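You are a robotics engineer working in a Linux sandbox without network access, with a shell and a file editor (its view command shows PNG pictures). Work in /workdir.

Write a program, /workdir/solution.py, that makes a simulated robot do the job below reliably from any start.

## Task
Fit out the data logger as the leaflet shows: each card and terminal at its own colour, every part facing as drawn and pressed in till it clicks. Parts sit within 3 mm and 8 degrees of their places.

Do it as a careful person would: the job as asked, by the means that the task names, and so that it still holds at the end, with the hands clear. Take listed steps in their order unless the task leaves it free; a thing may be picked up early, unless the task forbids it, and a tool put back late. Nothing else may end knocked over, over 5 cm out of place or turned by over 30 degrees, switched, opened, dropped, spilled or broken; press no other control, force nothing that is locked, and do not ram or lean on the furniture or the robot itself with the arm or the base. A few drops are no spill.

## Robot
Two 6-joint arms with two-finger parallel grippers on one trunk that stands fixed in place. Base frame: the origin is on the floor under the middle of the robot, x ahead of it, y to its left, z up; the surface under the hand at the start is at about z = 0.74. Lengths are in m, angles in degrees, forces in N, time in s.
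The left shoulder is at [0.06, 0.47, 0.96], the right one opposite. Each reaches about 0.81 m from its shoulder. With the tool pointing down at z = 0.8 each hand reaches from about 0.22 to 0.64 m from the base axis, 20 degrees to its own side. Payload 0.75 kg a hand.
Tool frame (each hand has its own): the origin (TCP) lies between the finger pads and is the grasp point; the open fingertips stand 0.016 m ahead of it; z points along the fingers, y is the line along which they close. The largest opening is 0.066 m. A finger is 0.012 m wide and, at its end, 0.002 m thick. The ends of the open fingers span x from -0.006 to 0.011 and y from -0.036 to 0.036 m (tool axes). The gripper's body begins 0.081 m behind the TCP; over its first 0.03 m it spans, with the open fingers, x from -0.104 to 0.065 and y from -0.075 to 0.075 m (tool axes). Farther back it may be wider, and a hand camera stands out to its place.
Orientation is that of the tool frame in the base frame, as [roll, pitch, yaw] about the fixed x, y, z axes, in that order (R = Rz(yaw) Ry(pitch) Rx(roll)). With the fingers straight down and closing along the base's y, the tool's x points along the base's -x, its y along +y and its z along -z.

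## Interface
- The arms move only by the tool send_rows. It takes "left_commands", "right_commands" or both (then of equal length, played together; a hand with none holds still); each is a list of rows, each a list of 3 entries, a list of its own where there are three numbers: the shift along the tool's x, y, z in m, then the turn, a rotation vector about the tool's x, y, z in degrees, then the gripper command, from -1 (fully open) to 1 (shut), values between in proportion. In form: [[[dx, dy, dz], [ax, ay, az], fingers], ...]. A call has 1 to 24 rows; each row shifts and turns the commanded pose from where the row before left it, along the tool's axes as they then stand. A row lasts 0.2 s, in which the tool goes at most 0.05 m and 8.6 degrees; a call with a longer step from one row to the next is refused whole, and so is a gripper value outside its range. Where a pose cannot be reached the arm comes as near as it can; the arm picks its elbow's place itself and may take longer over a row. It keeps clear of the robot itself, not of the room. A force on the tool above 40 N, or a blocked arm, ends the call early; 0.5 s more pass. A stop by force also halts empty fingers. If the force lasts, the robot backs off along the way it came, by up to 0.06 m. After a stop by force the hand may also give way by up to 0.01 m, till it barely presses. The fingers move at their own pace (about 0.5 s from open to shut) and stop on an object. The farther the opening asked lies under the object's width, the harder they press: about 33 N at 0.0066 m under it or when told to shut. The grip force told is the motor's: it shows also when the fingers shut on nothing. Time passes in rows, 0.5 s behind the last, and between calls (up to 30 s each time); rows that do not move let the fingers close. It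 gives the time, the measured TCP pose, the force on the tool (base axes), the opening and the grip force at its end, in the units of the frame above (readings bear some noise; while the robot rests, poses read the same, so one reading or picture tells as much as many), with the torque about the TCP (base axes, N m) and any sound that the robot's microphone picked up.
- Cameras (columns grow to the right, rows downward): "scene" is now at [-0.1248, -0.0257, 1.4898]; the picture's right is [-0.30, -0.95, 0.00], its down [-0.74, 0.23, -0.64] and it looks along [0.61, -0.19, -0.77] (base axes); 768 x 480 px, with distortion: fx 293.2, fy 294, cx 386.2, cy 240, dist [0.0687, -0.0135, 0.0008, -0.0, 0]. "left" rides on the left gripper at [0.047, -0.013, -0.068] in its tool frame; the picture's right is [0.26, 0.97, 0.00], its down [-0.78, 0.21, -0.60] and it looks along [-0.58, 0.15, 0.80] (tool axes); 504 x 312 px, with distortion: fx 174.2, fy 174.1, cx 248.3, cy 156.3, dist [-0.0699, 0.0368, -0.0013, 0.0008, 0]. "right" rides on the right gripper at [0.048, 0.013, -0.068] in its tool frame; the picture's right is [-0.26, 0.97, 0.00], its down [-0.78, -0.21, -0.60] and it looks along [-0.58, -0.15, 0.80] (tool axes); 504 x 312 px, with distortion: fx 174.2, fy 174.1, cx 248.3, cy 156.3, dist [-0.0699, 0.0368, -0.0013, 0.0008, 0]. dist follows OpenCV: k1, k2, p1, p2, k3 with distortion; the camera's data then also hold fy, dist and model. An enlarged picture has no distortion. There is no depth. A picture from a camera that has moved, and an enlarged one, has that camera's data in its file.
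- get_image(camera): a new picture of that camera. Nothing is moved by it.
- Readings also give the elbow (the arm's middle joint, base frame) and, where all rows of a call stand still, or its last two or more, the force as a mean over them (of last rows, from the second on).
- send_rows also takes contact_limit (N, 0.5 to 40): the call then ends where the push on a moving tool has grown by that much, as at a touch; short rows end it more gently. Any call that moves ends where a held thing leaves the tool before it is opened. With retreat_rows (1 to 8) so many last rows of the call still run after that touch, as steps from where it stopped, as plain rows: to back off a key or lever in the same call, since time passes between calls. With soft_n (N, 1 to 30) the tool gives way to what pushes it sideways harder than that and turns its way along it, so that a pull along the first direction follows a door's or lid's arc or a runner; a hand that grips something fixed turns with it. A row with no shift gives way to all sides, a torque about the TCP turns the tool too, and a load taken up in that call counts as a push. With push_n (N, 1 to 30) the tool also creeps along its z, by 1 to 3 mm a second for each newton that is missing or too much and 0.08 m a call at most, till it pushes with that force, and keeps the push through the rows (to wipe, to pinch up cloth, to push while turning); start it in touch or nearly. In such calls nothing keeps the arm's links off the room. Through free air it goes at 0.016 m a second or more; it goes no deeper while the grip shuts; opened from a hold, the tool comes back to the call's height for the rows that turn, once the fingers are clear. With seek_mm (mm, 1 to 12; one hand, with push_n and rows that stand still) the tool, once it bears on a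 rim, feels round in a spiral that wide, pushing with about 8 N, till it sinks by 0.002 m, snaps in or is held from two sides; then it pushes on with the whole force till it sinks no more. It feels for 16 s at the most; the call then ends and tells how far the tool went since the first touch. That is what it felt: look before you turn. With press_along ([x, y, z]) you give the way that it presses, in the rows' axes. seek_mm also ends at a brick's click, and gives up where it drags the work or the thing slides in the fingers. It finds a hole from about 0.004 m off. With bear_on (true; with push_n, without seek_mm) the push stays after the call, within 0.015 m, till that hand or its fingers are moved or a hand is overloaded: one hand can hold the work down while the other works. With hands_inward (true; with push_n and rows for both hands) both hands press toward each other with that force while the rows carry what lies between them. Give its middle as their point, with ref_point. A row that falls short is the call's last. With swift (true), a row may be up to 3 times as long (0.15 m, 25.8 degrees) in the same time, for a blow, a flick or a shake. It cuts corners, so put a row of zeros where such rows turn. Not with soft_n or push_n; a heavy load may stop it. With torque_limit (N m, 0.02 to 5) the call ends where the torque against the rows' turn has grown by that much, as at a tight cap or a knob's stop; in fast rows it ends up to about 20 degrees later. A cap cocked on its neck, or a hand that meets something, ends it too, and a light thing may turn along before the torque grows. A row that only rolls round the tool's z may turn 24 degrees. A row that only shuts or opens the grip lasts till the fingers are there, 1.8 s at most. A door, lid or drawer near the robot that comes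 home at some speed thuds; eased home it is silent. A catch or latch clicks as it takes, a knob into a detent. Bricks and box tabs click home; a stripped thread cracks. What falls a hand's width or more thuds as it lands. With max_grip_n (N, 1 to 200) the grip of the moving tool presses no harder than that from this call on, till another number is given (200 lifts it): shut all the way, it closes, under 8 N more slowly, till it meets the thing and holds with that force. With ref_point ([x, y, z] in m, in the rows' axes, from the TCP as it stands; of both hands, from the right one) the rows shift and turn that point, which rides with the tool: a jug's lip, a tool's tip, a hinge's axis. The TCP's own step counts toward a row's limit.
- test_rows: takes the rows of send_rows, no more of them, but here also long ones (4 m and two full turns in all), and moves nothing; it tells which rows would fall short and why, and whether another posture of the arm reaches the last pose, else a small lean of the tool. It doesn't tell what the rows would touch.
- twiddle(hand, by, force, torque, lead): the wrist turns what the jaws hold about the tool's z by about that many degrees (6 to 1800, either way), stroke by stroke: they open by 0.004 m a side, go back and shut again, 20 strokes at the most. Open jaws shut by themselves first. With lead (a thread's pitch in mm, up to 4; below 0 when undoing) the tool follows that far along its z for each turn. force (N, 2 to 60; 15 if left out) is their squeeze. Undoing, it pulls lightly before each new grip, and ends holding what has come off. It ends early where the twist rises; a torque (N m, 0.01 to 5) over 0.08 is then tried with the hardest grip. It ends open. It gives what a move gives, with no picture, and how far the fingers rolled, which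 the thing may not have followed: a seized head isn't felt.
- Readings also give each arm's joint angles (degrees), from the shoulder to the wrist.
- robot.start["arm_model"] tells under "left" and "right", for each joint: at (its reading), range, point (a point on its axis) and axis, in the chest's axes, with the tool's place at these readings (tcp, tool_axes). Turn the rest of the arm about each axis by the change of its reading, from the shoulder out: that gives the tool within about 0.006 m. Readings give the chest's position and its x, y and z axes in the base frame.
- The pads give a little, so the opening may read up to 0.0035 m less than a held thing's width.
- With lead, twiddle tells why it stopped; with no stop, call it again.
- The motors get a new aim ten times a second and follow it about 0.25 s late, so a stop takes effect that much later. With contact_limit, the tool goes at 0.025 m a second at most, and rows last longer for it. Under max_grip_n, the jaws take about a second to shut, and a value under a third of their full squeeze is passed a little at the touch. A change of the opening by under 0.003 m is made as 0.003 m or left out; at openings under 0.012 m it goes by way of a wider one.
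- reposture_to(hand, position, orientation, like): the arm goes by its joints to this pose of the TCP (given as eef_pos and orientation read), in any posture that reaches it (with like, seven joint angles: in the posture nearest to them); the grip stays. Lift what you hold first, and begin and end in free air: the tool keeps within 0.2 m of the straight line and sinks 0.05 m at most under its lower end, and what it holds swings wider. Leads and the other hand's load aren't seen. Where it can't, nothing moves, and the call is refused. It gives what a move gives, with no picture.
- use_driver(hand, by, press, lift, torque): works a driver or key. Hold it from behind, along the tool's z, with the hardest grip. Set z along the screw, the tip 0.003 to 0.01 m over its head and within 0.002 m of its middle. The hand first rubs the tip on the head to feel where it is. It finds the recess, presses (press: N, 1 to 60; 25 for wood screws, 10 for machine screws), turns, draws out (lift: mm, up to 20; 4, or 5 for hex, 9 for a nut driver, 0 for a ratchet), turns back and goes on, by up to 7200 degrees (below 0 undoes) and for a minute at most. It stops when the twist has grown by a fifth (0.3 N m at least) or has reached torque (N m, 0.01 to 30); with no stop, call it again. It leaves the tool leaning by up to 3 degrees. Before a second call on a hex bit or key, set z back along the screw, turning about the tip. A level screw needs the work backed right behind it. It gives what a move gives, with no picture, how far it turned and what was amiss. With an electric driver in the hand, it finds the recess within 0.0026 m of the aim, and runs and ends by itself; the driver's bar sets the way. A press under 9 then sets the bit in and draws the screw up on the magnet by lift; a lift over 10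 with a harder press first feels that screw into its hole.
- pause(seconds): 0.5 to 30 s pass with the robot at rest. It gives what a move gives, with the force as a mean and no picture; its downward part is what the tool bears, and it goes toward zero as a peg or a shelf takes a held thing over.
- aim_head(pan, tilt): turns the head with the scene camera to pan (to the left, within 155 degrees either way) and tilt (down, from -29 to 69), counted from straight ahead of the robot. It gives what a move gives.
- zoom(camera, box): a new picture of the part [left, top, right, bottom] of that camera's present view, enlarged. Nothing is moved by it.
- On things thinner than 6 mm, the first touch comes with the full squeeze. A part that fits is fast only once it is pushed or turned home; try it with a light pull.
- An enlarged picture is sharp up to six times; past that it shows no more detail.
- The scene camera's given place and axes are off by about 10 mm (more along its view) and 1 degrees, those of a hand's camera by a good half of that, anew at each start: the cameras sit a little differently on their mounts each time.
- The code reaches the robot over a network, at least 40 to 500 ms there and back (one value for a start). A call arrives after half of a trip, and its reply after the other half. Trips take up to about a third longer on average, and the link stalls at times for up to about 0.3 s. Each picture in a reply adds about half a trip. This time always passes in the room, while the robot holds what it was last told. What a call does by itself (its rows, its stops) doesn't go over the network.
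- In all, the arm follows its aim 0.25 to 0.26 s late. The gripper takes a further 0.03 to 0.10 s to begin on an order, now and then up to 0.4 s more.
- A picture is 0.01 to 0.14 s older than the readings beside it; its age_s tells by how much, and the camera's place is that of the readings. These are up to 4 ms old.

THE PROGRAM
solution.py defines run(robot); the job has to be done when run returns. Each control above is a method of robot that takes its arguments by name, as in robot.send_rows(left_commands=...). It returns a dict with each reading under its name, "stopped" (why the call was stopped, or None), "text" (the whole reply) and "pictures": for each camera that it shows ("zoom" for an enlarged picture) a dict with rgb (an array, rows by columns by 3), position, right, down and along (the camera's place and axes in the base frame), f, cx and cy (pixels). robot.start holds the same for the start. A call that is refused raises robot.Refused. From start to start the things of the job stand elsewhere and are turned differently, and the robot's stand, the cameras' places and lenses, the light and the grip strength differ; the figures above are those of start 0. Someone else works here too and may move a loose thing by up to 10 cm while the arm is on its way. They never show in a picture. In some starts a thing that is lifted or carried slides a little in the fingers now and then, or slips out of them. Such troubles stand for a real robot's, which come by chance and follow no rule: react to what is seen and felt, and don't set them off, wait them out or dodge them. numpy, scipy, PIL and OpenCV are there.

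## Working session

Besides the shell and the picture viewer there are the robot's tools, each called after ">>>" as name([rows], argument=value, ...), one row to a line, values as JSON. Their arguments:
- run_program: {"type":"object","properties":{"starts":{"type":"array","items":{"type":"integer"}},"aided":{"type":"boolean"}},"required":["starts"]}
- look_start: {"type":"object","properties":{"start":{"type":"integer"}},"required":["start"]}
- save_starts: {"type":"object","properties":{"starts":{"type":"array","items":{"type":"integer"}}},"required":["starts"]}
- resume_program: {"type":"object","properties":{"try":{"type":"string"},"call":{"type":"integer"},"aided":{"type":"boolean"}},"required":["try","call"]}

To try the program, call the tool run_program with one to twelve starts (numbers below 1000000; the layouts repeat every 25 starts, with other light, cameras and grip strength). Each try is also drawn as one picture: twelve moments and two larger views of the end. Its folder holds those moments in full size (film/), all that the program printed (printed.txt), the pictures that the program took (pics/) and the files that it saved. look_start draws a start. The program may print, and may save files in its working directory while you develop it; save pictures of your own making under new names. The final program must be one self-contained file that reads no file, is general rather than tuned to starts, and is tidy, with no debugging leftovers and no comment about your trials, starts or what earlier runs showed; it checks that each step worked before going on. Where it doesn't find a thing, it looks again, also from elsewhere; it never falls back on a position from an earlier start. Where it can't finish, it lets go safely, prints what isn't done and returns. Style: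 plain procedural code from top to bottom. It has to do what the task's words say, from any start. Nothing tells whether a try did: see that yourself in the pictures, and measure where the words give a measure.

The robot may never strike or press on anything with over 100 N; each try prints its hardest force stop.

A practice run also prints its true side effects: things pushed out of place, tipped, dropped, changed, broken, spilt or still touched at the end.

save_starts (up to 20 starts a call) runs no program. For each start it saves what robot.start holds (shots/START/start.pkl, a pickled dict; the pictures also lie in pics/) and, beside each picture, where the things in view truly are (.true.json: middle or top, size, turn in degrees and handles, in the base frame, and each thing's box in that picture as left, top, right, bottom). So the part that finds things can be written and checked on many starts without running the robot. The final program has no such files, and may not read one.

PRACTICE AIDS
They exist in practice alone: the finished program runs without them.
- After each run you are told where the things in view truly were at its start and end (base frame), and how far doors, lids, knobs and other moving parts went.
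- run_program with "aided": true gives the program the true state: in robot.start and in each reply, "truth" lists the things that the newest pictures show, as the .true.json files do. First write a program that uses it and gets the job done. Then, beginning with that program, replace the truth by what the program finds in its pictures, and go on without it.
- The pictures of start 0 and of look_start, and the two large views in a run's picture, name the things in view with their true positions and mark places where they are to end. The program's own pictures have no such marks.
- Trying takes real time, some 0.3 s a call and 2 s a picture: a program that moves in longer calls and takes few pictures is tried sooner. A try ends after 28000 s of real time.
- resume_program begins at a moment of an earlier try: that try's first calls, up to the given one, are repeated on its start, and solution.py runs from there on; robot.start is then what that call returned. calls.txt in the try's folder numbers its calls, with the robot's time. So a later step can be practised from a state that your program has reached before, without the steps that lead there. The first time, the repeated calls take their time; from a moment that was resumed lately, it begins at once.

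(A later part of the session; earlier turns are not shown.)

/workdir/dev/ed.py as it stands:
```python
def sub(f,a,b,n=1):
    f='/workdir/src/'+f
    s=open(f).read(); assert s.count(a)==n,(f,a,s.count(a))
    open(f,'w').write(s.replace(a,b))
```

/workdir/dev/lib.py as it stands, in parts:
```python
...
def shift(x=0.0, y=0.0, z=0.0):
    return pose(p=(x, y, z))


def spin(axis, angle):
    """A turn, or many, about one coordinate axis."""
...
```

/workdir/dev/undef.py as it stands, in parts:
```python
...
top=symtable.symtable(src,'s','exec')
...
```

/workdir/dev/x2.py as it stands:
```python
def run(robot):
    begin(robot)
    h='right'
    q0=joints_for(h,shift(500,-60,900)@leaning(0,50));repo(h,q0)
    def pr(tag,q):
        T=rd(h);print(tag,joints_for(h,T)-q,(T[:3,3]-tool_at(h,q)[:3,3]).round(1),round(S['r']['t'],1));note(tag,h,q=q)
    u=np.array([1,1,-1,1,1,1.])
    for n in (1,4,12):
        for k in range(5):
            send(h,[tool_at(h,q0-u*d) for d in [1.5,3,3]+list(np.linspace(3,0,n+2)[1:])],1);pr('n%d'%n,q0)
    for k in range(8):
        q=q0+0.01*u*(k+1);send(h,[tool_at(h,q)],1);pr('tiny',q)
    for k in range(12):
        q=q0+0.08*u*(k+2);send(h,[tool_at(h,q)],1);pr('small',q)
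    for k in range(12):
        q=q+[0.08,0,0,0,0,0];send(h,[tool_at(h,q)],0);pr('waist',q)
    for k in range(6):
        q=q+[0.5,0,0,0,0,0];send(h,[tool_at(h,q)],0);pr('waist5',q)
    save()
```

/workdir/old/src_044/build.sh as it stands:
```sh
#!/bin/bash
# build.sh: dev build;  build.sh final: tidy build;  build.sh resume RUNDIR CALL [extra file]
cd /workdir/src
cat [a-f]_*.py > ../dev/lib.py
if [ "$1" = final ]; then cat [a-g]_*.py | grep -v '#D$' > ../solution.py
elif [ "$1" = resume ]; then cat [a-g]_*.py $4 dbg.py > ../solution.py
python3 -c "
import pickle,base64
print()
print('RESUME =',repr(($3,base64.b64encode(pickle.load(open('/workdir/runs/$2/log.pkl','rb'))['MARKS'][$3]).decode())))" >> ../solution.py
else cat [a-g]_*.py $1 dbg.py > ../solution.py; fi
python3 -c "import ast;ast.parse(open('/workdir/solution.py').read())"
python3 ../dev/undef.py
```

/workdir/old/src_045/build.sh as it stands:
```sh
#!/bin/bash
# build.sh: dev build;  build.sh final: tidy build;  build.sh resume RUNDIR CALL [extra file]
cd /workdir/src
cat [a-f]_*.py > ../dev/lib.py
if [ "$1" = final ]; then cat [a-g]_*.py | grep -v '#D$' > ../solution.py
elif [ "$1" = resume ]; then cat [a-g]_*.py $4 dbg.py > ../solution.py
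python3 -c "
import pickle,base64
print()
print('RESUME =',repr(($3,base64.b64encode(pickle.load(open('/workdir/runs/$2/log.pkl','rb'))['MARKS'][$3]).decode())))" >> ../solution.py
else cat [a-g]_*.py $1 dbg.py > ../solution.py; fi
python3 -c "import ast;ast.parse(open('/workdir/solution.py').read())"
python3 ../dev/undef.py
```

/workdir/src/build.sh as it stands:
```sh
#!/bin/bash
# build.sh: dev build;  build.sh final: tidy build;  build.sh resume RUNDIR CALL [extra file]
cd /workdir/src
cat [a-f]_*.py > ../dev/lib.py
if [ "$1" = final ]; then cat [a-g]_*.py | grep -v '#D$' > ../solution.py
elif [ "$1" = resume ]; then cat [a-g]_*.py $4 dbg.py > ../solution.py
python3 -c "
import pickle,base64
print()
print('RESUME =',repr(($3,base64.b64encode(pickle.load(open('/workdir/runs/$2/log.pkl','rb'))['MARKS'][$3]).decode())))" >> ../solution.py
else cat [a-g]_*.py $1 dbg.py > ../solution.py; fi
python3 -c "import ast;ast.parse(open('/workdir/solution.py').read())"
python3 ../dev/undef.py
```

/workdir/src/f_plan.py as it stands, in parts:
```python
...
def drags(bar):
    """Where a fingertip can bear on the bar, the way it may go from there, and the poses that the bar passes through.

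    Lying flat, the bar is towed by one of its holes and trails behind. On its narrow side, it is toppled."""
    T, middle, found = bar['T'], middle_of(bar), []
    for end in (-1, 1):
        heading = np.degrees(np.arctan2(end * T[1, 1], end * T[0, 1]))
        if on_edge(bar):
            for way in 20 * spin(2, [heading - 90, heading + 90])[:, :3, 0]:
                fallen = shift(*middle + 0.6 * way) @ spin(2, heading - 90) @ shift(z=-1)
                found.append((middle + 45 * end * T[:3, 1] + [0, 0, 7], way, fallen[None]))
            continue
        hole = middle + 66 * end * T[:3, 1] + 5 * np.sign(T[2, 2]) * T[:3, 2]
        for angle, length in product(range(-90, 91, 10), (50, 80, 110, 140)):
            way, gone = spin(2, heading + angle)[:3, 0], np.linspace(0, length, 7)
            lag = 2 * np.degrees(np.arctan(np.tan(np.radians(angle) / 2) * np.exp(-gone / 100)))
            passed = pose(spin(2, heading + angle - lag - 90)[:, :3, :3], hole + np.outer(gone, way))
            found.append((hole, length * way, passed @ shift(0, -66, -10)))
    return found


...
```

```bash
cd /workdir; cat src/dbg.py src/x2.py; tail -120 runs/048_start55/printed.txt | cut -c1-200
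```

```text
# ---- dev hooks
import pickle, time, sys, base64
np.set_printoptions(precision=2, suppress=True, linewidth=200)
LOG = []
EXTRA = []
JOINTS = []
VERBOSE = True
VIEWS = {}
CALLS = [0]
MARKS = {}
RESUME = None
_locate = locate
_make_view = make_view
def make_view(camera, picture, T, cover=()):
    v = _make_view(camera, picture, T, cover); v['id'] = len(VIEWS); VIEWS[v['id']] = {k: picture[k] for k in ('rgb', 'f', 'cx', 'cy')}
    VIEWS[v['id']].update(rgb=cv2.imencode('.jpg', v['rgb'], [cv2.IMWRITE_JPEG_QUALITY, 93, cv2.IMWRITE_JPEG_SAMPLING_FACTOR, cv2.IMWRITE_JPEG_SAMPLING_FACTOR_444])[1], camera=camera, T=T, call=CALLS[0], width=ARMS.get(camera, {}).get('width'), mount=ARMS.get(camera, {}).get('mount'))
    return v
def locate(shapes, T, views, spread, pivot, *a, **k):
    r = _locate(shapes, T, views, spread, pivot, *a, **k)
    f = sys._getframe(1)
    while f.f_code.co_name.startswith('<'): f = f.f_back
    LOG.append(dict(by=f.f_code.co_name, T=T, spread=spread, pivot=pivot, r=r, args=a, part=(f.f_locals.get('part') or {}).get('name'),
                    views=[dict(id=v['id'], T=v['T'], uv0=edge_points(shapes, T, v, 4)[1].astype(np.float32), uv=edge_points(shapes, r['T'], v, 3)[1].astype(np.float32)) for v in views]))
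    if f.f_code.co_name != 'confirm' or LOG[-2]['by'] != 'confirm': print(' [%d]' % (len(LOG) - 1), end='')
    return r
CAP = 3500
class Capped(Exception): pass
class Counted:
    def __init__(s, robot): s.robot, s.start, s.Refused = robot, robot.start, robot.Refused
    def __getattr__(s, name):
        def call(**k):
            CALLS[0] += 1
            if CALLS[0] > CAP: raise Capped()
            return getattr(s.robot, name)(**k)
        return call
def trace(tag, hand, T, points):
    arm = ARMS[hand]
    print('    ' + tag, np.round(gap_to(hand, T, points), 1), (apply(tool_now(hand), points) - apply(T, points)).mean(0).round(1), turn_of(tool_now(hand) @ inv(T)).round(1), arm['force'], (solve_joints(hand, arm['aim']) - arm['q']).round(1))
def checkpoint():
    lenses = {c: dict({k: v for k, v in l.items() if k != 'rgb'}, shape=l['rgb'].shape) for c, l in LENSES.items()}
    MARKS[CALLS[0]] = pickle.dumps((ARMS, WORLD, GREYS, lenses, [{k: p[k] for k in ('T', 'lodged', 'done', 'votes', 'margin', 'rival') if k in p} for p in PARTS]))
    print('-- call', CALLS[0], 'cpu', round(time.process_time()))
if 'wake' in globals():
    _wake = wake
    def wake(robot):
        if RESUME is None:
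            return _wake(robot)
        CALLS[0] = RESUME[0]
        arms, world, greys, lenses, parts = pickle.loads(base64.b64decode(RESUME[1]))
        ARMS.update(arms); WORLD.update(world); GREYS.update(greys)
        LENSES.update({c: dict(l, rgb=np.zeros(l['shape'], np.uint8)) for c, l in lenses.items()})
        for p, q in zip(PARTS, parts): p.update(q)
        return True
_run = run
def run(robot):
    t = time.process_time()
    try:
        _run(Counted(robot))
    except Capped:
        print('CAPPED')
    except Exception:
        import traceback; print('CRASH', traceback.format_exc())
    finally:
        pickle.dump(dict(JOINTS=JOINTS, LOG=LOG, VIEWS=VIEWS, MARKS=MARKS, EXTRA=globals().get('EXTRA'), WORLD=WORLD, GREYS=GREYS), open('log.pkl', 'wb'))
        print(' ' * 2500 + '.')
        print('cpu', round(time.process_time() - t), 'pictures', len(VIEWS), 'calls', CALLS[0], 'not done', [p['name'] for p in PARTS if not p['done']])


def run(robot):
    wake(robot)
    note_reply(robot.pause(seconds=0.5))
    fit_part(robot, RETAINER)
  scores card retainer [0.78 0.37 0.47 0.39 0.75 0.46 0.37]
  found card retainer 0.78 [ 722.7 -240.6  745.2] [ 0. -0.  4.] False inf
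  drag? cost inf
  drag 2.3 [ 728. -306.  750.] [-73. -33.   0.] [ 0.74 -0.2  -0.64]
  travel right [ 20.  59.  58. -53.  32.  77.] lift [ 0.  0. -5.  0.] short 0.0
 [149]  seen [-1.1 -1.6 -2.3 -0.6 -0.2  0.2] [0.82] 0.76
    sink [ 1.3 20.4] [ 0.   1.3 20.4] [-0.   0.2 -0.2] [-5.7 -2.7  3.4] [-0.2 -0.7 -0.4 -0.  -0.4 -0.2]
    sink [ 2.9 20.2] [ 1.9  2.2 20.2] [ 0.2 -0.1  0.3] [-0.4 -0.9  1.2] [-0.2 -0.2 -0.4 -0.2 -0.   0.2]
    sink [ 0.3 10.8] [-0.3 -0.1 10.8] [ 0.1  0.4 -0.1] [-2.5 -1.1  1.6] [-0.1 -0.5 -0.4 -0.2 -0.1 -0. ]
    sink [2.  3.4] [-1.5 -1.2  3.4] [-0.1  0.7 -0.2] [-4.2 -0.8  3.8] [-0.1 -0.4 -0.7 -0.2 -0.3 -0.1]
    sink [0.6 2.2] [-0.6 -0.2  2.2] [-0.   0.5  0.2] [-4.2 -1.6  3.5] [-0.  -0.4 -0.8 -0.3 -0.1  0.1]
    sink [ 1.2 -0.8] [-1.1 -0.3 -0.8] [-0.   0.6  0.1] [-6.1 -1.7  3.1] [-0.  -0.4 -0.9 -0.5 -0.2  0.4]
    sink [0.6 0.4] [0.5 0.2 0.4] [ 0.2  0.2 -0. ] [-4.6 -1.7  2.9] [-0.1 -0.5 -0.5 -0.7 -0.3  0.4]
    sink [ 0.2 12.4] [ 0.1 -0.1 12.4] [ 0.1  0.3 -0.1] [-6.3 -2.1  3. ] [-0.  -0.7 -0.3 -0.9 -0.4  0.5]
    sink [ 0.1 11. ] [ 0.1 -0.1 11. ] [ 0.1  0.3 -0.1] [-5.8 -2.1  2.8] [-0.  -0.6 -0.3 -1.2 -0.5  0.8]
    sink [ 1.9 12.1] [ 1.9 -0.1 12.1] [-0.1 -0.3  0.3] [-1.5 -0.7  2.2] [ 0.  -0.4 -0.4 -0.3 -0.3  0.3]
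    sink [1.2 9.6] [1.2 0.1 9.6] [ 0.1 -0.3  0.1] [-3.1 -1.1  4. ] [ 0.  -0.4 -0.5  0.1  0.  -0.1]
    sink [1.3 9.6] [1.3 0.1 9.6] [ 0.2 -0.3 -0. ] [0.3 0.4 3.3] [ 0.1 -0.2 -0.4  0.1  0.1 -0.2]
    sink [1.6 9.3] [1.6 0.2 9.3] [-0.1 -0.2  0.2] [-5.6 -3.   7. ] [ 0.1 -0.1 -0.2 -0.1 -0.   0.3]
    tow 20.0 [-18.9  -6.3  -7. ] [1.3 0.8 0.8]
    tow 30.0 [-26.3  -7.9  -7.1] [11.5  4.   1.1]
    tow 40.0 [-36.2 -11.3  -7. ] [10.5  3.3  1. ]
    tow 50.0 [-45.3 -14.3  -7.1] [9.3 4.9 1.3]
    tow 60.0 [-54.3 -17.6  -7.1] [8.7 4.  1.4]
    tow 70.0 [-63.1 -21.2  -6.9] [8.7 3.9 0.3]
    tow 80.0 [-70.7 -25.1  -4.9] [15.3  5.  -1.3]
    tow 90.0 [-80.1 -32.3  -3.6] [6.9 1.4 3.1]
  glid 30 [ 2.   0.2 32.2] [ 0.3 -0.3 -0.3] 90.0
  travel right [ -5. -19. 115.   3.  84.  -4.] lift [-11.   0.   0.   0.] short 0.0
-- call 765 cpu 183
 [150] [151]  scores card retainer [0.05]
  scores card retainer [0.77 0.48 0.46 0.74 0.37 0.46 0.43]
  found card retainer 0.77 [ 722.6 -240.6  745.8] [   0.    1. -176.] False inf
  drag? cost inf
  drag 2.3 [ 728. -306.  750.] [-73. -33.   0.] [ 0.74 -0.2  -0.64]
  travel right [ 20.  59.  58. -53.  32.  76.] lift [ 0.  0. -5.  0.] short 0.0
 [171]  seen [-0.9 -1.8 -2.7 -0.5 -0.   0.2] [0.83] 0.76
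    sink [ 2.1 22.5] [-0.3  2.1 22.5] [-0.   0.2 -0. ] [-5.6 -2.2  1.5] [-0.2 -0.5 -0.5 -0.  -0.2 -0.1]
    sink [ 1.1 17.6] [-0.6  1.  17.6] [-0.1  0.4 -0.1] [-3.2 -0.7  2.4] [-0.3 -0.4 -0.5 -0.2 -0.5  0.1]
    sink [ 0.6 11. ] [ 0.4 -0.4 11. ] [0.2 0.4 0.2] [-3.8 -1.2  2.3] [-0.1 -0.5 -0.4 -0.7 -0.2  0.6]
    sink [1.1 4.8] [-0.8 -0.8  4.8] [0.1 0.6 0.2] [-4.7 -1.4  2. ] [ 0.  -0.3 -0.8 -0.6 -0.   0.5]
    sink [1.7 0. ] [-0.6 -1.6  0. ] [ 0.2  0.4 -0.1] [-5.  -1.7  3.3] [ 0.1 -0.3 -1.  -0.3  0.   0. ]
    sink [1.6 0. ] [-0.5 -1.5  0. ] [ 0.2  0.4 -0.1] [-5.3 -2.2  2.8] [ 0.2 -0.2 -1.1 -0.7  0.1  0.3]
    sink [ 0.6 -1.7] [-0.3  0.5 -1.7] [-0.   0.2 -0.1] [-7.1 -2.4  4.1] [ 0.  -0.5 -0.8 -0.2 -0.1 -0.2]
    sink [ 2.4 14.7] [ 1.2  2.1 14.7] [ 0.1 -0.3  0.2] [-1.4 -0.1  1.8] [-0.1 -0.4 -0.7  0.1 -0.1 -0.5]
    sink [ 2.4 14.2] [ 0.9  2.2 14.2] [ 0.  -0.1  0.4] [-2.4 -1.5  1.8] [-0.2 -0.1 -0.8 -0.1  0.3 -0. ]
    sink [ 1.  11.1] [-0.3  0.9 11.1] [-0.2  0.2  0.3] [-5.2 -0.4  3.1] [-0.2 -0.2 -0.8 -0.3  0.1  0.4]
    sink [ 0.7 10.3] [ 0.4  0.6 10.3] [-0. -0. -0.] [-4.4 -1.1  4. ] [-0.3 -0.1 -0.8  0.  -0.1 -0. ]
    sink [1.4 9.4] [1.4 0.3 9.4] [-0.  -0.2  0.1] [-3.8 -1.1  6.3] [-0.3 -0.1 -0.6  0.2 -0.1 -0.1]
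    tow 20.0 [-17.4 -10.2  -6. ] [0.8 0.9 1.4]
    tow 30.0 [-24.6 -12.1  -7.1] [10.3  3.1  1. ]
    tow 40.0 [-34.2 -15.2  -7. ] [9.3 4.  0.4]
    tow 50.0 [-43.3 -18.2  -7. ] [9.  3.7 0.4]
    tow 60.0 [-52.6 -21.3  -7.1] [8.7 3.6 0.4]
    tow 70.0 [-61.7 -24.8  -7.1] [8.5 3.8 0.4]
    tow 80.0 [-69.3 -28.2  -6.5] [11.3  3.6 -0.8]
    tow 90.0 [-79.  -37.   -7.1] [8.6 3.6 0.1]
  glid 30 [ 1.2  0.1 31.1] [ 0.2 -0.1 -0.2] 89.0
  travel right [ -5. -19. 115.   3.  84.  -4.] lift [-11.   0.   0.   0.] short 0.0
-- call 802 cpu 213
 [172] [173]  scores card retainer [0.04]
  scores card retainer [0.78 0.49 0.45 0.41 0.73 0.31 0.44 0.46]
  found card retainer 0.78 [ 722.8 -240.8  745.7] [ 0. -0.  5.] False inf
  drag? cost inf
  drag 2.4 [ 728. -307.  750.] [-73. -33.   0.] [ 0.74 -0.2  -0.64]
  travel right [ 20.  59.  58. -53.  32.  76.] lift [ 0.  0. -5.  0.] short 0.0
 [195]  seen [-0.7 -1.8 -2.3 -0.8 -0.2  0.2] [0.82] 0.76
    sink [ 1.9 20.7] [-0.7  1.8 20.7] [ 0.1  0.5 -0.2] [-5.  -1.4  2.4] [-0.2 -0.5 -0.4 -0.9 -0.7  0.5]
    sink [ 1.9 17.6] [ 1.4  1.3 17.6] [ 0.3 -0.   0.3] [-1.2 -0.4  1.8] [-0.1 -0.3 -0.5 -0.5 -0.1  0.2]
    sink [ 0.6 10.9] [ 0.6 -0.1 10.9] [-0.   0.1  0.2] [-3.4 -1.8  2.1] [-0.1 -0.4 -0.7  0.   0.1 -0.2]
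    sink [0.2 3.2] [-0.1 -0.2  3.2] [-0.1  0.6  0.1] [-6.3 -2.7  3.1] [-0.1 -0.6 -0.3 -0.8 -0.3  0.7]
    sink [0.9 1.2] [0.9 0.1 1.2] [0.  0.3 0. ] [-4.6 -1.6  2.9] [-0.1 -0.7 -0.  -0.6 -0.4  0.5]
    sink [1.1 1.3] [ 1.  -0.4  1.3] [ 0.   0.2 -0.1] [-3.5 -1.1  2.2] [ 0.  -0.7 -0.1 -0.4 -0.1  0.3]
    sink [1.2 1. ] [ 0.8 -0.9  1. ] [-0.1  0.1 -0.1] [2.2 0.9 0.2] [ 0.1 -0.7 -0.2 -0.   0.1 -0. ]
    sink [ 1.5 -0.7] [ 0.1 -1.5 -0.7] [-0.2  0.2 -0.3] [3.1 0.9 0.4] [ 0.1 -0.8 -0.3  0.3  0.1 -0.3]
    sink [ 1.2 -1.1] [-0.5 -1.1 -1.1] [-0.2  0.3 -0.2] [-5.3 -2.8  2. ] [ 0.2 -0.7 -0.4  0.2 -0.  -0.2]
    sink [ 0.2 -1.1] [-0.2 -0.  -1.1] [-0.2  0.3 -0.1] [-7.5 -3.2  4.4] [ 0.1 -0.8 -0.2 -0.1 -0.2  0.2]
    sink [ 1.4 15.1] [ 0.4  1.3 15.1] [ 0.3 -0.  -0. ] [1.8 1.6 1.7] [-0.  -0.5 -0.3 -0.1 -0.2 -0.1]
    sink [ 1.2 14.6] [ 0.5  1.1 14.6] [ 0.3 -0.1 -0.2] [ 1.3 -0.1  2.4] [-0.1 -0.3 -0.4  0.1 -0.2 -0.5]
    sink [ 1.8 11.9] [-0.5  1.7 11.9] [0.2 0.1 0.2] [ 0.8 -0.1  1.6] [-0.2 -0.2 -0.5 -0.2 -0.1 -0.1]
    sink [ 1.3 10.1] [-0.3  1.2 10.1] [0.1 0.1 0.6] [-2.6 -0.8  3.8] [-0.1  0.  -0.9  0.   0.4 -0.1]
    sink [1.4 9.2] [1.2 0.8 9.2] [-0.1  0.   0.4] [-4.9 -2.2  5.4] [-0.1 -0.1 -0.4 -0.3  0.3  0.5]
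    tow 20.0 [-18.8  -7.6  -7.4] [1.6 1.8 2.9]
    tow 30.0 [-26.6  -9.9  -7.3] [9.3 2.8 0.4]
    tow 40.0 [-35.  -12.8  -7.2] [7.9 3.2 1. ]
    tow 50.0 [-44.3 -16.7  -7.4] [9.2 4.  1.2]
    tow 60.0 [-53.7 -20.3  -7.1] [9.8 3.5 1.9]
    tow 70.0 [-62.3 -23.8  -7.4] [7.9 4.  1.5]
    tow 80.0 [-70.5 -28.2  -6.3] [12.5  4.3 -1.3]
  glid 30 [ 1.7  0.3 30.8] [ 0.  -0.2 -0. ] 86.0
  travel right [ -5. -19. 115.   3.  84.  -4.] lift [-11.   0.   0.   0.] short 0.0
-- call 841 cpu 243
 [196] [197]  scores card retainer [0.03]
  scores card retainer [0.77 0.49 0.72 0.12 0.44 0.47 0.46]
  found card retainer 0.77 [ 723.  -241.2  745.2] [ 0. -0.  5.] False inf
  drag? cost inf
  drag 1.9 [ 729. -307.  750.] [-77. -21.   0.] [ 0.64  0.   -0.77]
  travel right [  15.   58.   56.  -18.   29. -149.] lift [-5.  0. -5.  0.] short 0.0
 [217]  seen [-2.8 -1.1 -4.1  1.1 -4.   0.2] [0.89] 0.69
    sink [ 1.7 26.7] [ 1.5  0.6 26.7] [-0.2  0.5  0. ] [-2.5 -0.6  2.6] [ 0.  -0.4 -0.6 -0.2 -0.   0.2]
    sink [ 1.5 20.7] [ 1.1  1.1 20.7] [-0.2  0.5  0.2] [-1.1 -0.3  2.1] [-0.1 -0.4 -0.7 -0.1  0.3  0.2]
    sink [ 0.7 13.9] [-0.1  0.7 13.9] [-0.1  0.9 -0. ] [-6.5 -1.4  1.7] [-0.1 -0.5 -0.6 -0.2  0.1  0.2]
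    sink [1.2 8.3] [-1.2 -0.   8.3] [ 0.   1.2 -0.3] [-4.  -1.1  1.8] [-0.1 -0.3 -0.7 -0.5 -0.3  0.2]
    sink [ 2.1 -0.3] [-1.7 -1.2 -0.3] [-0.4  1.2 -0.3] [-7.3 -1.6  2.7] [-0.2 -0.5 -0.6  0.2 -0.8 -0.4]
    sink [ 0.3 -0.5] [-0.2  0.2 -0.5] [-0.3  0.7  0.1] [-8.  -2.   2.9] [-0.2 -0.6 -0.5 -0.  -0.6  0. ]
    sink [ 0.5 12.1] [-0.1  0.5 12.1] [-0.2  0.7  0.1] [-6.2 -2.9  2.4] [-0.2 -0.7 -0.4 -0.1 -0.7  0.2]
    sink [ 0.6 10.7] [ 0.3  0.5 10.7] [-0.1  0.6  0.2] [-6.2 -1.9  3.2] [-0.2 -0.6 -0.3 -0.3 -0.7  0.5]
    sink [ 2.4 10.7] [ 2.2  0.7 10.7] [ 0.3  0.1 -0.2] [-0.9 -0.6  2.3] [-0.2 -0.6 -0.1 -0.1 -0.4 -0.1]
    sink [ 1.9 10.2] [ 1.8  0.4 10.2] [ 0.1  0.2 -0.1] [-6.5 -1.5  4.6] [-0.1 -0.4 -0.2 -0.1 -0.1 -0. ]
    tow 20.0 [-15.   -3.9   1.9] [7.2 2.8 4.6]
    tow 30.0 [-29.2  -5.7  -7.5] [6.5 2.7 2.4]
    tow 40.0 [-38.   -7.9  -7.6] [10.1  3.  -0.4]
    tow 50.0 [-47.9 -10.7  -7.4] [9.6 2.2 0.4]
    tow 60.0 [-57.3 -14.   -7.5] [ 8.5  2.2 -0.3]
    tow 70.0 [-66.  -16.4  -7.4] [7.7 3.6 0.6]
    tow 80.0 [-73.3 -19.   -5.7] [16.2  3.9 -5.5]
  glid 30 [ 1.9 -1.2 32.9] [ 0.1 -0.2 -0.4] 85.0
  travel right [ -5. -19. 115.   3.  84.  -4.] lift [-11.   0.   0.   0.] short 0.0
                                                                                                                                                                                                        
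cpu 272 pictures 68 calls 876 not done ['card retainer', 'radio module', 'two way terminal', 'three way terminal', 'four way terminal']
```

```bash
cd /workdir; grep -c "^  drag [0-9]" runs/0{3,4}*/printed.txt | grep -v ":0"; echo; for f in $(grep -l "^  drag [0-9]" runs/04[0-7]*/printed.txt runs/03[5-9]*/printed.txt); do echo == $f; grep -E "^  drag [0-9]|found card retainer|tow 20|tow 30" $f | cut -c1-110 | head -14; done; grep -n "RETAINER\|retainer" src/b_things.py
```

```text
runs/035_start20/printed.txt:3
runs/036_start20/printed.txt:1
runs/037_start20/printed.txt:1
runs/038_start20/printed.txt:2
runs/039_start30/printed.txt:1
runs/039_start45/printed.txt:4
runs/047_start55/printed.txt:2
runs/048_start55/printed.txt:10

== runs/047_start55/printed.txt
  found card retainer 0.67 [ 659.5 -258.3  750.3] [ -21.    2. -168.] False inf
  found card retainer 0.67 [ 660.7 -258.7  749.7] [ -21.    2. -168.] False inf
  drag 0.9 [ 650. -194.  758.] [-108.  -19.    0.] [ 0.5   0.   -0.87]
  found card retainer 0.78 [ 725.1 -232.4  763.3] [   0.    1. -179.] False inf
  found card retainer 0.69 [ 721.6 -231.8  766.3] [  -0.    5. -176.] False inf
  found card retainer 0.68 [ 723.9 -245.5  756.9] [   1.   -2. -180.] False inf
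  found card retainer 0.62 [ 723.8 -232.8  764.5] [  -0.    2. -178.] False inf
  drag 3.4 [ 721. -167.  771.] [-140.   -5.    0.] [ 0.87  0.   -0.5 ]
    tow 20.0 [-16.   -8.8  -8.6] [ 9.7  4.1 -1.8]
    tow 30.0 [-24.9 -10.1  -8.5] [ 8.4  3.2 -2.3]
  found card retainer 0.77 [ 724.9 -232.5  763.5] [   0.    0. -179.] False inf
  found card retainer 0.69 [ 721.8 -231.9  766.2] [  -0.    4. -176.] False inf
  found card retainer 0.77 [ 741.1 -242.9  742.2] [-3. -0. -2.] False inf
== runs/035_start20/printed.txt
  found card retainer 0.63 [ 667.  -166.7  750.4] [-176.  -11.   32.] False inf
  drag 21.4 [ 661. -101.  758.] [-22.  45.   0.] [ 0.38  0.66 -0.64]
  found card retainer 0.67 [ 666.8 -166.7  750.7] [-175.  -12.   32.] False inf
  drag 21.3 [ 660. -101.  759.] [-23.  44.   0.] [ 0.38  0.66 -0.64]
  found card retainer 0.67 [ 666.5 -166.7  750.9] [-175.  -12.   32.] False inf
  found card retainer 0.61 [ 666.1 -165.3  751.1] [-175.  -13.   32.] False inf
  drag 21.2 [ 659. -100.  759.] [-23.  44.   0.] [ 0.38  0.66 -0.64]
    tow 20.0 [2.  2.3 0.2] [-1.7 -3.4  6.2]
    tow 30.0 [-7.8 19.8 -0.4] [0.7 0.6 3.1]
  found card retainer 0.55 [ 644.1 -121.4  754.1] [-1. -1.  5.] False inf
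  found card retainer 0.48 [ 649.9 -117.3  756.9] [  3. -21.   6.] False inf
  found card retainer 0.64 [ 652.4 -117.7  754.4] [ 1. -0.  6.] False inf
  found card retainer 0.73 [337.3 148.5 745.4] [-0. -0. -0.] False inf
== runs/036_start20/printed.txt
  found card retainer 0.63 [ 666.9 -166.6  750.5] [-176.  -11.   32.] False inf
  drag 6.5 [ 677. -232.  752.] [ 10. -79.   0.] [ 0.5   0.   -0.87]
    tow 20.0 [-1.8 -1.1 -0.5] [6.9 6.  7. ]
    tow 30.0 [-2.6 -2.8 -0.9] [6.4 7.6 6.6]
  found card retainer 0.75 [ 682.1 -247.   745.6] [   0.    1. -174.] False inf
  found card retainer 0.73 [326.9  57.  745.2] [   1.   -0. -179.] False inf
== runs/037_start20/printed.txt
  found card retainer 0.41 [421.2 -15.1 755.4] [ 31.  -0. 177.] False inf
  found card retainer 0.42 [428.1  36.5 753.1] [-0. -0. -1.] False inf
  found card retainer 0.6 [ 674.8 -163.3  747.3] [ 3. 90. -3.] False inf
  drag 20.4 [ 672. -208.  754.] [20. -1.  0.] [ 0.64  0.   -0.77]
    tow 20.0 [18.2  0.4 -6.1] [-8.6 -5.4  2.1]
  found card retainer 0.4 [427.5 -30.7 760.1] [ -1.  -8. 179.] False inf
== runs/038_start20/printed.txt
  found card retainer 0.7 [ 676.8 -164.5  747.3] [125.  -4. 126.] False inf
  drag 4.8 [ 674. -209.  754.] [-20.   1.   0.] [ 0.35  0.61 -0.71]
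    tow 20.0 [-17.    0.8  -5.9] [11.   2.5  2.7]
  found card retainer 0.64 [ 668.1 -165.9  750.3] [ 2. 44. -0.] False inf
  drag 6.6 [ 670. -232.  752.] [  17. -109.    0.] [ 0.56 -0.32 -0.77]
    tow 20.0 [-0.2 -0.3 -0.4] [5.6 7.9 5.8]
    tow 30.0 [-0.5 -0.8 -0.5] [8.7 9.8 5.1]
  found card retainer 0.72 [ 694.7 -270.8  746.2] [ 1. -0. -3.] False inf
  found card retainer 0.74 [329.7  57.4 745.5] [-0. -0. -0.] False inf
== runs/039_start30/printed.txt
  found card retainer 0.69 [ 663.  -258.9  750. ] [ -22.    1. -168.] False inf
  found card retainer 0.71 [ 664.2 -259.2  749.8] [ -22.    2. -168.] False inf
  drag 0.9 [ 654. -194.  758.] [-108.  -19.    0.] [ 0.5   0.   -0.87]
    tow 20.0 [-11.6  -3.1  -0.1] [11.1  4.1  6.7]
    tow 30.0 [-20.2  -5.4  -0. ] [11.1  5.5  6.7]
  found card retainer 0.75 [ 613.3 -216.2  753.6] [  0.  -0. -89.] False inf
== runs/039_start45/printed.txt
  found card retainer 0.64 [ 658.7 -142.8  752.2] [-174.  -16.   34.] False inf
  found card retainer 0.64 [ 661.  -142.9  752. ] [-174.  -15.   33.] False inf
  drag 6.4 [ 673. -208.  752.] [ 13. -79.   0.] [ 0.5   0.   -0.87]
    tow 20.0 [-1.4 -1.8 -0.7] [2.9 4.3 6.7]
    tow 30.0 [-2.1 -3.2 -0.9] [7.2 7.2 6.7]
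  found card retainer 0.74 [ 680.4 -219.2  746.1] [   0.    1. -175.] False inf
  found card retainer 0.72 [ 689.5 -218.1  745.9] [   1.    1. -172.] False inf
  drag 6.6 [ 698. -284.  750.] [-44. -23.   0.] [ 0.56 -0.32 -0.77]
    tow 20.0 [-18.6  -7.1  -4.5] [2.  1.7 0.9]
    tow 30.0 [-25.7  -9.4  -7.5] [10.9  4.8  1.5]
  found card retainer 0.73 [ 688.4 -218.7  745.8] [   0.    1. -173.] False inf
  drag 5.6 [ 696. -284.  750.] [-45. -23.   0.] [ 0.56 -0.32 -0.77]
    tow 20.0 [-18.1  -4.3  -3. ] [2.9 2.8 3.2]
    tow 30.0 [-25.6  -7.5  -7.4] [11.6  5.8  1.5]
14:         'memory card': (0.2, -1.1), 'card retainer': (0.02, -0.04), 'radio module': (-0.52, 0.5),
75:def make_retainer():
80:    return make_part('card retainer', shapes, (0, 0, 5), [shift(44, 20, 82.1) @ T for T in turns], 7.2, grips,
118:RETAINER = make_retainer()
119:PARTS = [make_card(name) for name in reversed(SLOTS)] + [RETAINER, make_radio()]
```

```bash
cd /workdir; cat src/b_things.py; cat dev/cov.py; cat dev/pl.py
```

```text
# ---------------------------------------------------------------- the things of the job
# The chassis' frame has its origin on the jig under the middle of the chassis, x to the rear and y to the left.

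TABLE = 740.0
JIG = 8.0
BOARD = 21.6
TIP = np.array([2.6, 0, 16])  # the middle of the fingertips in the tool's frame
PADS = np.array([2.6, 0, 9])  # where the fingers bear on what they hold
SLOTS = {'power card': 62, 'processor card': 34, 'input card': 6, 'memory card': -22}
RACK = (142, 182, 222, 262)
SOCKETS = {'two way terminal': (2, 62), 'three way terminal': (3, 18), 'four way terminal': (4, -34)}
# The logarithms of red and of blue against green, beside those of the grey jig.
TINTS = {'table': (-0.27, 0.23), 'power card': (0.95, 0), 'processor card': (0.23, 0.65), 'input card': (-0.68, -0.38),
         'memory card': (0.2, -1.1), 'card retainer': (0.02, -0.04), 'radio module': (-0.52, 0.5),
         'two way terminal': (0.6, -0.75), 'three way terminal': (-0.57, -0.54), 'four way terminal': (0, -0.02)}


def fixture_shapes():
    """The jig with its rack, and the empty chassis on it."""
    shapes = [box(-128, 111.5, -300, 300, -JIG, 0, 10), box(-68, 68, -100, 100, 0, 20, 5),
              box(-65, 65, -96.5, 96.5, 20, BOARD, 4), box(-47, -37, -81, -71, BOARD, 23)]
    rim = [box(-72.5, -69.5, -104.4, 104.4, 0, 4.2), box(-69.5, 69.5, -104.4, -101.4, 0, 4.2)]
    shapes += rim + moved(rim, spin(2, 180))
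    shapes += [mark(circle(x, y, BOARD, 2.4)) for x in (-59, 59) for y in (-91, 91)]
    for y in SLOTS.values():
        shapes += [box(-29, -21, y - 8, y + 8, BOARD, 22.6)] + pocket(30, y, 15.5, 1.3, 3, BOARD, 28.6, 1.2)
        shapes += pocket(20, y, 35.25, 1.3, 4, BOARD, 51.7, 2, 4.75)
    for y in RACK:
        shapes += pocket(0, y, 35.25, 1.3, 4, 0, 22, 2, 4.75)
    for y in (86, -46):
        shapes += [rod(44, y, 5, BOARD, 82.1), loft(circle(44, y, 82.1, 2.5), circle(44, y, 88.3, 2.5),
                                                    circle(44, y, 89.3, 1.5))]
    for ways, y in SOCKETS.values():
        shapes += pocket(-50, y, 6.4, 3.75 * ways + 0.4, 2, BOARD, 29.3, 1)
    return shapes + pocket(28, -76, 15.4, 10.4, 2, BOARD, 26.8, 1)


def grips_across(axis, width, points, cost=0.0):
    """Tool poses in a part's frame that close along one of its axes with the fingertips at one of the points."""
    across = (spin(2, 90), np.eye(4), spin(0, 90))[axis]
    return [(shift(*p) @ across @ spin(1, angle) @ spin(2, flip) @ shift(*-TIP), width, cost)
            for p in points for angle in range(0, 360, 6) for flip in (0, 180)]


def resting(shapes, middle, up):
    """The pose in which a part lies on the plane z = 0 with that side up and its middle over the origin."""
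    T = pose(Rotation.align_vectors([[0, 0, 1]], [unit(np.array(up, float))])[0].as_matrix()) @ shift(*-middle)
    return shift(z=-min(apply(T, s['corners'])[:, 2].min() for s in shapes)) @ T


def make_part(name, shapes, middle, homes, depth, grips, ups, presses, catch=(0, 0, -1000)):
    """The first of the shapes has the part's colour. homes: where it may end. depth: how far it goes in. ups: the
    sides that can lie up. presses: where a finger presses it home. catch: where a push must aim not to wedge it.
    rough: the shapes by which it is looked for. twins: the turns that leave those the same, and that only its holes
    tell apart."""
    middle = np.array(middle, float)
    return dict(name=name, shapes=shapes, middle=middle, homes=homes, depth=depth, presses=presses, catch=catch,
                grips=np.array([g[0] for g in grips]), widths=np.array([g[1] for g in grips]),
                costs=np.array([g[2] for g in grips]), rests=[resting(shapes, middle, up) for up in ups],
                corners=np.concatenate([s['corners'] for s in shapes] + [[middle]]), rough=shapes, twins=[np.eye(4)],
                T=None, lodged=False, done=False, votes=[], margin=np.inf)


def make_card(name):
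    shapes = [pebble(-28, 4, -7, 7, 56, 74, 2), box(-35, 35, -0.8, 0.8, 5.4, 60), box(-5, 25, -0.8, 0.8, 0, 5.4),
              mark(ring(-25.5, 1.5, -4, 4, 74.1))]
    grips = [grip for grip in grips_across(1, 14, [(-1, 0, 62)]) if grip[0][0, 2] > 0.1]
    grips += grips_across(1, 14, [(-8, 0, 62)], 0.4) + grips_across(1, 14, [(-18, 0, 62)], 1.5)
    grips += grips_across(0, 32, [(-12, 0, 66)], 3.0)
    grips = [(G, width, cost + (G[2, 0] < 0)) for G, width, cost in grips]  # the camera sees it better from above
    return make_part(name, shapes, (-4, 0, 48), [shift(20, SLOTS[name], BOARD)], 24.7, grips,
                     [(0, 1, 0.1), (0, -1, 0.1)], [(-3, 0, 74)], (10, 0, 5))


def make_retainer():
    holes = [mark(circle(0, y, 10, 2.7)) for y in (-66, 66)]
    shapes = [box(-7, 7, -73, 73, 0, 10, 3)] + holes + moved(holes, shift(z=10) @ spin(1, 180))
    turns = [np.eye(4)] + [shift(z=5) @ spin(axis, 180) @ shift(z=-5) for axis in range(3)]
    grips = sum((grips_across(0, 14, [(0, y, 5)], (y / 45) ** 2) for y in (-66, -54, -40, -20, 0, 20, 40, 54, 66)), [])
    return make_part('card retainer', shapes, (0, 0, 5), [shift(44, 20, 82.1) @ T for T in turns], 7.2, grips,
                     [(0, 0, 1), (1, 0, 0)], [(0, 0, 10), (0, -50, 10), (0, 50, 10)])


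def make_radio():
    antenna = loft(circle(11, 0, 24.2, 2.9), circle(11, 0, 25.7, 3.9), circle(11, 0, 47, 3.9), circle(11, 0, 48.5, 2.9))
    shapes = [pebble(-18, 18, -12, 12, 7.3, 19.4, 2), box(-15, 15, -10, 10, 0, 7.3), box(-14, 4, -9, 9, 19.4, 20.4),
              rod(11, 0, 2.9, 19.4, 24.2), antenna]
    grips = grips_across(0, 36, [(0, 0, 12.5)]) + grips_across(1, 24, [(0, 0, 12.5)])
    grips += grips_across(2, 20.4, [(-6, 0, 10.2)], 1.0)
    grips += [(shift(11, 0, z) @ spin(2, a) @ G, width, cost) for z in (35, 43) for a in range(0, 180, 10)
              for G, width, cost in grips_across(0, 8, [(0, 0, 0)], 5.0) if G[2, 2] < -0.3]
    return make_part('radio module', shapes, (0, 0, 12), [shift(28, -76, BOARD)], 5.2, grips,
                     [(0, 0, 1), (0, 1, 0), (0, -1, 0), (1, 0, 0), (-1, 0, 0)], [(-4, 0, 20.4)])


def make_terminal(name):
    ways, y = SOCKETS[name]
    w = 3.75 * ways
    shapes = [loft(ring(-5.3, 5.3, 0.7 - w, w - 0.7, 0), ring(-6, 6, -w, w, 0.7), ring(-6, 6, -w, w, 20)),
              box(-4, 6, -w, w, 20, 23)]
    for s in shapes:
        real = (s['edges'][:, :2, 2] != 20).any(1) | (s['edges'][:, :2, 0] < 0).all(1)
        s.update(edges=s['edges'][real], sharp=s['sharp'][real])
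    holes = []
    for place in 7.5 * np.arange(ways) - w + 3.75:
        holes += [mark(circle(1, place, 23, 2.65))] + moved([mark(ring(10.8, 14.1, place - 1.5, place + 1.5, 6))], spin(1, -90))
    grips = grips_across(1, 2 * w, [(0, 0, 14)]) + grips_across(0, 12, [(0, 0, 14)], 0.5)
    grips += grips_across(2, 23, [(0.5, 0, 11.5)], 0.5)
    part = make_part(name, shapes + holes, (0, 0, 11.5), [shift(-50, y, BOARD)], 7.7, grips,
                     [(0, 0, 1), (1, 0, 0), (0, 1, 0)], [(1, 0, 23)])
    turns = [spin(0, a) @ spin(2, b) for a in range(0, 360, 90 if ways == 3 else 180) for b in (0, 180)]
    return dict(part, rough=[box(-6, 6, -w, w, 0, 23)], holes=holes, twins=shift(z=11.5) @ turns @ shift(z=-11.5))


FIXTURE = fixture_shapes()
PRINT = [mark(ring(-124.2 - d, 108.2 + d, -296.5 - d, 296.5 + d, 0, 6)) for d in (-0.8, 0.8)]  # the jig's border
PRINT += [mark(circle(-117, y, 0, 3)) for y in range(-66, 67, 2)]  # and its lettering
RETAINER = make_retainer()
PARTS = [make_card(name) for name in reversed(SLOTS)] + [RETAINER, make_radio()]
PARTS += [make_terminal(name) for name in SOCKETS]
CARD_PLACES = np.array([shift(y=y) for y in RACK] + [shift(20, y, BOARD + 6) for y in SLOTS.values()])  # unclicked
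WORLD = {'chassis': None, 'scene': np.eye(4), 'clicks': 0}


def standing_shapes(but=None):
    """In the chassis' frame: the fixture and those parts that stand in it."""
    shapes = list(FIXTURE)
    for part in PARTS:
        if part is not but and part['lodged']:
            shapes += moved(part['shapes'], inv(WORLD['chassis']) @ part['T'])
    return shapes


def loose_shapes(but=None):
    return [s for part in PARTS if part is not but and part['T'] is not None and not part['lodged']
            for s in moved(part['shapes'], part['T'])]


from pl import *
import io,contextlib
d=load('047:55');restore(d,510);C=WORLD['chassis'];R=PARTS[4];Ra=PARTS[5]
def quiet(f,*a):
    b=io.StringIO()
    with contextlib.redirect_stdout(b): r=f(*a)
    return r,b.getvalue()
rng=np.random.default_rng(int(sys.argv[2]) if len(sys.argv)>2 else 0)
if sys.argv[1]=='bar':
    cases=[(752,-250,0)]+[(rng.uniform(690,765),rng.uniform(-400,-220),rng.uniform(0,180)) for _ in range(14)]
    for x,y,a in cases:
        R['T']=shift(x,y,740)@spin(2,a);out=f'{x:.0f} {y:.0f} {a:.0f}: '
        for _ in range(4):
            s,txt=quiet(plan_drag,R)
            if s is None: break
            out+=f'drag {s[0].round()} {s[1].round()} lean {np.degrees(np.arccos(-s[4][2,2])):.0f} q {joints_for(s[3],shift(*s[0])@s[4]).round()[1:3]}; ';R['T']=s[2]
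        r,txt=quiet(plan,R,[]);print(out,txt.split('\n')[0],flush=True)
else:
    R['T']=C@R['homes'][0];R['lodged']=True
    for x in (690,715,740,765):
      for y in (-190,-270,-360):
        out=''
        for k in (0,0,1,3):
            Ra['T']=shift(x,y,740)@spin(2,rng.uniform(0,360))@Ra['rests'][k]
            maps=height_maps(Ra)
            out+=' %5.1f'%min(grip_costs(Ra,maps,Ra['T'],spare_for(s),s).min() for s in SKEWS)
        print(x,y,out,flush=True)
import sys,pickle,time,numpy as np
sys.path.insert(0,'/workdir/dev');sys.path.insert(0,'/workdir')
from show import load
from solution import *
def restore(d,call):
    arms,world,greys,lenses,parts=pickle.loads(d['MARKS'][call])
    ARMS.update(arms);WORLD.update(world);GREYS.update(greys)
    for p,q in zip(PARTS,parts):p.update(q)
def options(part,n=8):
    maps=height_maps(part);t=time.time()
    C=np.array([grip_costs(part,maps,part['T'],spare_for(s),s) for s in SKEWS]);print('time',round(time.time()-t,1))
    seen=set()
    for k in np.argsort(C.ravel())[:3000]:
        s,c=divmod(k,C.shape[1]);side,g=divmod(c,len(part['grips']));hand=list(SIDE)[side]
        if not np.isfinite(C[s,c]) or len(seen)>=n:break
        G=part['grips'][g];tool=skewed(part['T']@G,SKEWS[s]);key=(tuple(apply(G,TIP).round()),abs(SKEWS[s][0]),abs(SKEWS[s][1]),abs(SKEWS[s][2]))
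        if key in seen:continue
        seen.add(key);q=joints_for(hand,tool)
        print('  ',round(C[s,c],1),hand,g,SKEWS[s],'tips',apply(inv(WORLD['chassis'])@tool,TIP).round(),'along',tool[:3,2].round(2),'closing',tool[:3,1].round(2),'xup',tool[2,0].round(2),'q',q.round(),'room',np.round(room(maps,hand,q[None],14+spare_for(SKEWS[s])),1).ravel())
if __name__=='__main__':
    R=PARTS[4]
    for run,call,i in (('031:20',438,217),('028:5',499,269)):
        d=load(run);restore(d,call);R['T']=d['LOG'][i]['r']['T'];print(run);options(R);plan(R,[])
        C=WORLD['chassis'];y=apply(inv(C),middle_of(R))[1]
        for x in (118.5,122,130):
            R['T']=C@shift(x,y,-8);print('flat at',x);options(R,3)
```

```bash
cd /workdir/src; PYTHONPATH=../dev python3 - <<'E'
from ed import sub
sub('f_plan.py', """    Lying flat, the bar is towed by one of its holes and trails behind. On its narrow side, it is toppled.\"\"\"""",
"""    Lying flat, the bar is towed by one end and trails behind: lengthwise by a hole, crosswise by the far edge, since
    the fingertip would slip off the top. On its narrow side, it is toppled.\"\"\"""")
sub('f_plan.py', """            found.append((hole, length * way, passed @ shift(0, -66, -10)))""",
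"""            hook = spin(2, heading)[:3, :3] @ [-14, -15 * np.sign(angle), 0] * (abs(angle) > 35)
            found.append((hole + hook, length * way, passed @ shift(0, -66, -10)))""")
E
./build.sh; cd ..; time python3 dev/cov.py bar 2>&1 | cut -c1-250
```

```text
unused globals ['make_card', 'make_terminal']
752 -250 0: drag [ 767. -302.  750.] [-80.  -0.   0.] lean 60 q [66. 55.];    plan card retainer 13.5 1.4 (0, 0) [330.  60. 740.]
738 -351 7: drag [ 746. -298.  750.] [-67.  43.   0.] lean 40 q [66. 44.];    plan card retainer 17.6 5.9 (0, -20) [330. -60. 740.]
691 -254 164:    plan card retainer 15.6 3.7 (0, -10) [330.  60. 740.]
735 -269 98:    plan card retainer 10.5 2.0 (0, 0) home
760 -253 0: drag [ 761. -319.  750.] [ 18. -47.   0.] lean 50 q [65. 52.];    plan card retainer inf inf (0, 0) home
754 -394 131:    plan card retainer inf inf (0, 0) home
703 -245 97:    plan card retainer 12.5 0.7 (0, 0) [330.  60. 740.]
712 -324 5: drag [ 723. -271.  750.] [-50.  -4.   0.] lean 40 q [62. 53.];    plan card retainer 16.7 5.4 (0, 20) [330. -60. 740.]
699 -279 116:    plan card retainer 12.3 0.6 (0, 0) [330.  60. 740.]
736 -331 179: drag [ 752. -279.  750.] [-79.  15.   0.] lean 60 q [65. 59.];    plan card retainer 17.4 5.6 (0, -20) [330. -60. 740.]
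764 -277 117:    plan card retainer 8.3 3.0 (0, 0) home
742 -330 24: drag [ 734. -276.  750.] [-46. -21.   0.] lean 40 q [65. 48.];    plan card retainer 9.5 4.2 (0, 0) home
744 -305 56:    plan card retainer 17.4 4.6 (0, 10) [330.  60. 740.]
726 -240 168: drag [ 730. -294.  750.] [-50.   2.   0.] lean 40 q [62. 52.];    plan card retainer 13.3 1.2 (0, 0) [330.  60. 740.]
717 -297 58:    plan card retainer 8.7 3.4 (0, 0) home
real	0m21.073s
user	0m20.949s
sys	0m0.236s
```

```bash
cd /workdir/src; ./build.sh resume 047_start55 510 x2.py
```

```text
unused globals ['make_card', 'make_terminal']
```

>>> resume_program(try="047_start55", call=510)

```text
start 55: the program ran to its end; ended at 948 s after 189 calls; force stops 0; side effects: none; picture: runs/049_start55/film.png
truly, at the start (base frame, m): power card middle [0.543, 0.137, 0.785], turned -90.0 degrees; processor card middle [0.543, 0.217, 0.785], turned -90.0 degrees; input card middle [0.543, 0.097, 0.785], turned -90.0 degrees; memory card middle [0.543, 0.177, 0.785], turned -90.0 degrees; card retainer middle [0.666, -0.269, 0.75], turned 100.0 degrees; radio module middle [0.52, -0.282, 0.76], turned 178.0 degrees; two way terminal middle [0.398, -0.217, 0.747], turned -39.0 degrees; three way terminal middle [0.436, -0.146, 0.754], turned 179.0 degrees; four way terminal middle [0.34, -0.211, 0.746], turned 88.0 degrees; logger chassis middle [0.543, -0.045, 0.793], turned -90.0 degrees; red work t-shirt middle [0.527, -0.512, 0.784], its own corners (two of the hem, then the upper outer ends) [[0.433, -0.52, 0.743], [0.537, -0.494, 0.742], [0.446, -0.637, 0.752], [0.459, -0.453, 0.741]], the middle of its top edge [0.636, -0.544, 0.744], 12% lying open; logger assembly jig middle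 [0.535, -0.045, 0.755], turned -90.0 degrees; yellow bench cloth middle [0.738, 0.645, 0.764], its own corners [[0.802, 0.673, 0.742], [0.807, 0.585, 0.761], [0.679, 0.571, 0.754], [0.803, 0.756, 0.741]], 17% lying open
truly, at the end (base frame, m): power card middle [0.563, 0.017, 0.807], turned -90.0 degrees; processor card middle [0.563, -0.012, 0.807], turned -90.0 degrees; input card middle [0.563, -0.039, 0.807], turned -90.0 degrees; memory card middle [0.563, -0.067, 0.807], turned -90.0 degrees; card retainer middle [0.587, -0.025, 0.836], turned 90.0 degrees; radio module middle [0.52, -0.282, 0.76], turned 178.0 degrees; two way terminal middle [0.398, -0.217, 0.747], turned -39.0 degrees; three way terminal middle [0.436, -0.146, 0.754], turned 179.0 degrees; four way terminal middle [0.34, -0.211, 0.746], turned 88.0 degrees; red work t-shirt middle [0.527, -0.512, 0.784], its own corners (two of the hem, then the upper outer ends) [[0.433, -0.52, 0.743], [0.537, -0.494, 0.742], [0.446, -0.637, 0.752], [0.459, -0.453, 0.741]], the middle of its top edge [0.636, -0.544, 0.744], 12% lying open
                                                                                                                                                                                                                                                                                                                                                                                                                                                                                                                                                                                                                                                                                                                                                                                                                                                                                                                                                                                                                                                                                                                                                                                                                                                                                                                        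                                                                                                                                                                                                                                                                                                                                                                                                                                                                                                                                                                                                                                                                                                                                                                                                                                                                                                                                                                                                                                                                                                                                                    .
cpu 88 pictures 35 calls 699 not done ['radio module', 'two way terminal', 'three way terminal', 'four way terminal']
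```

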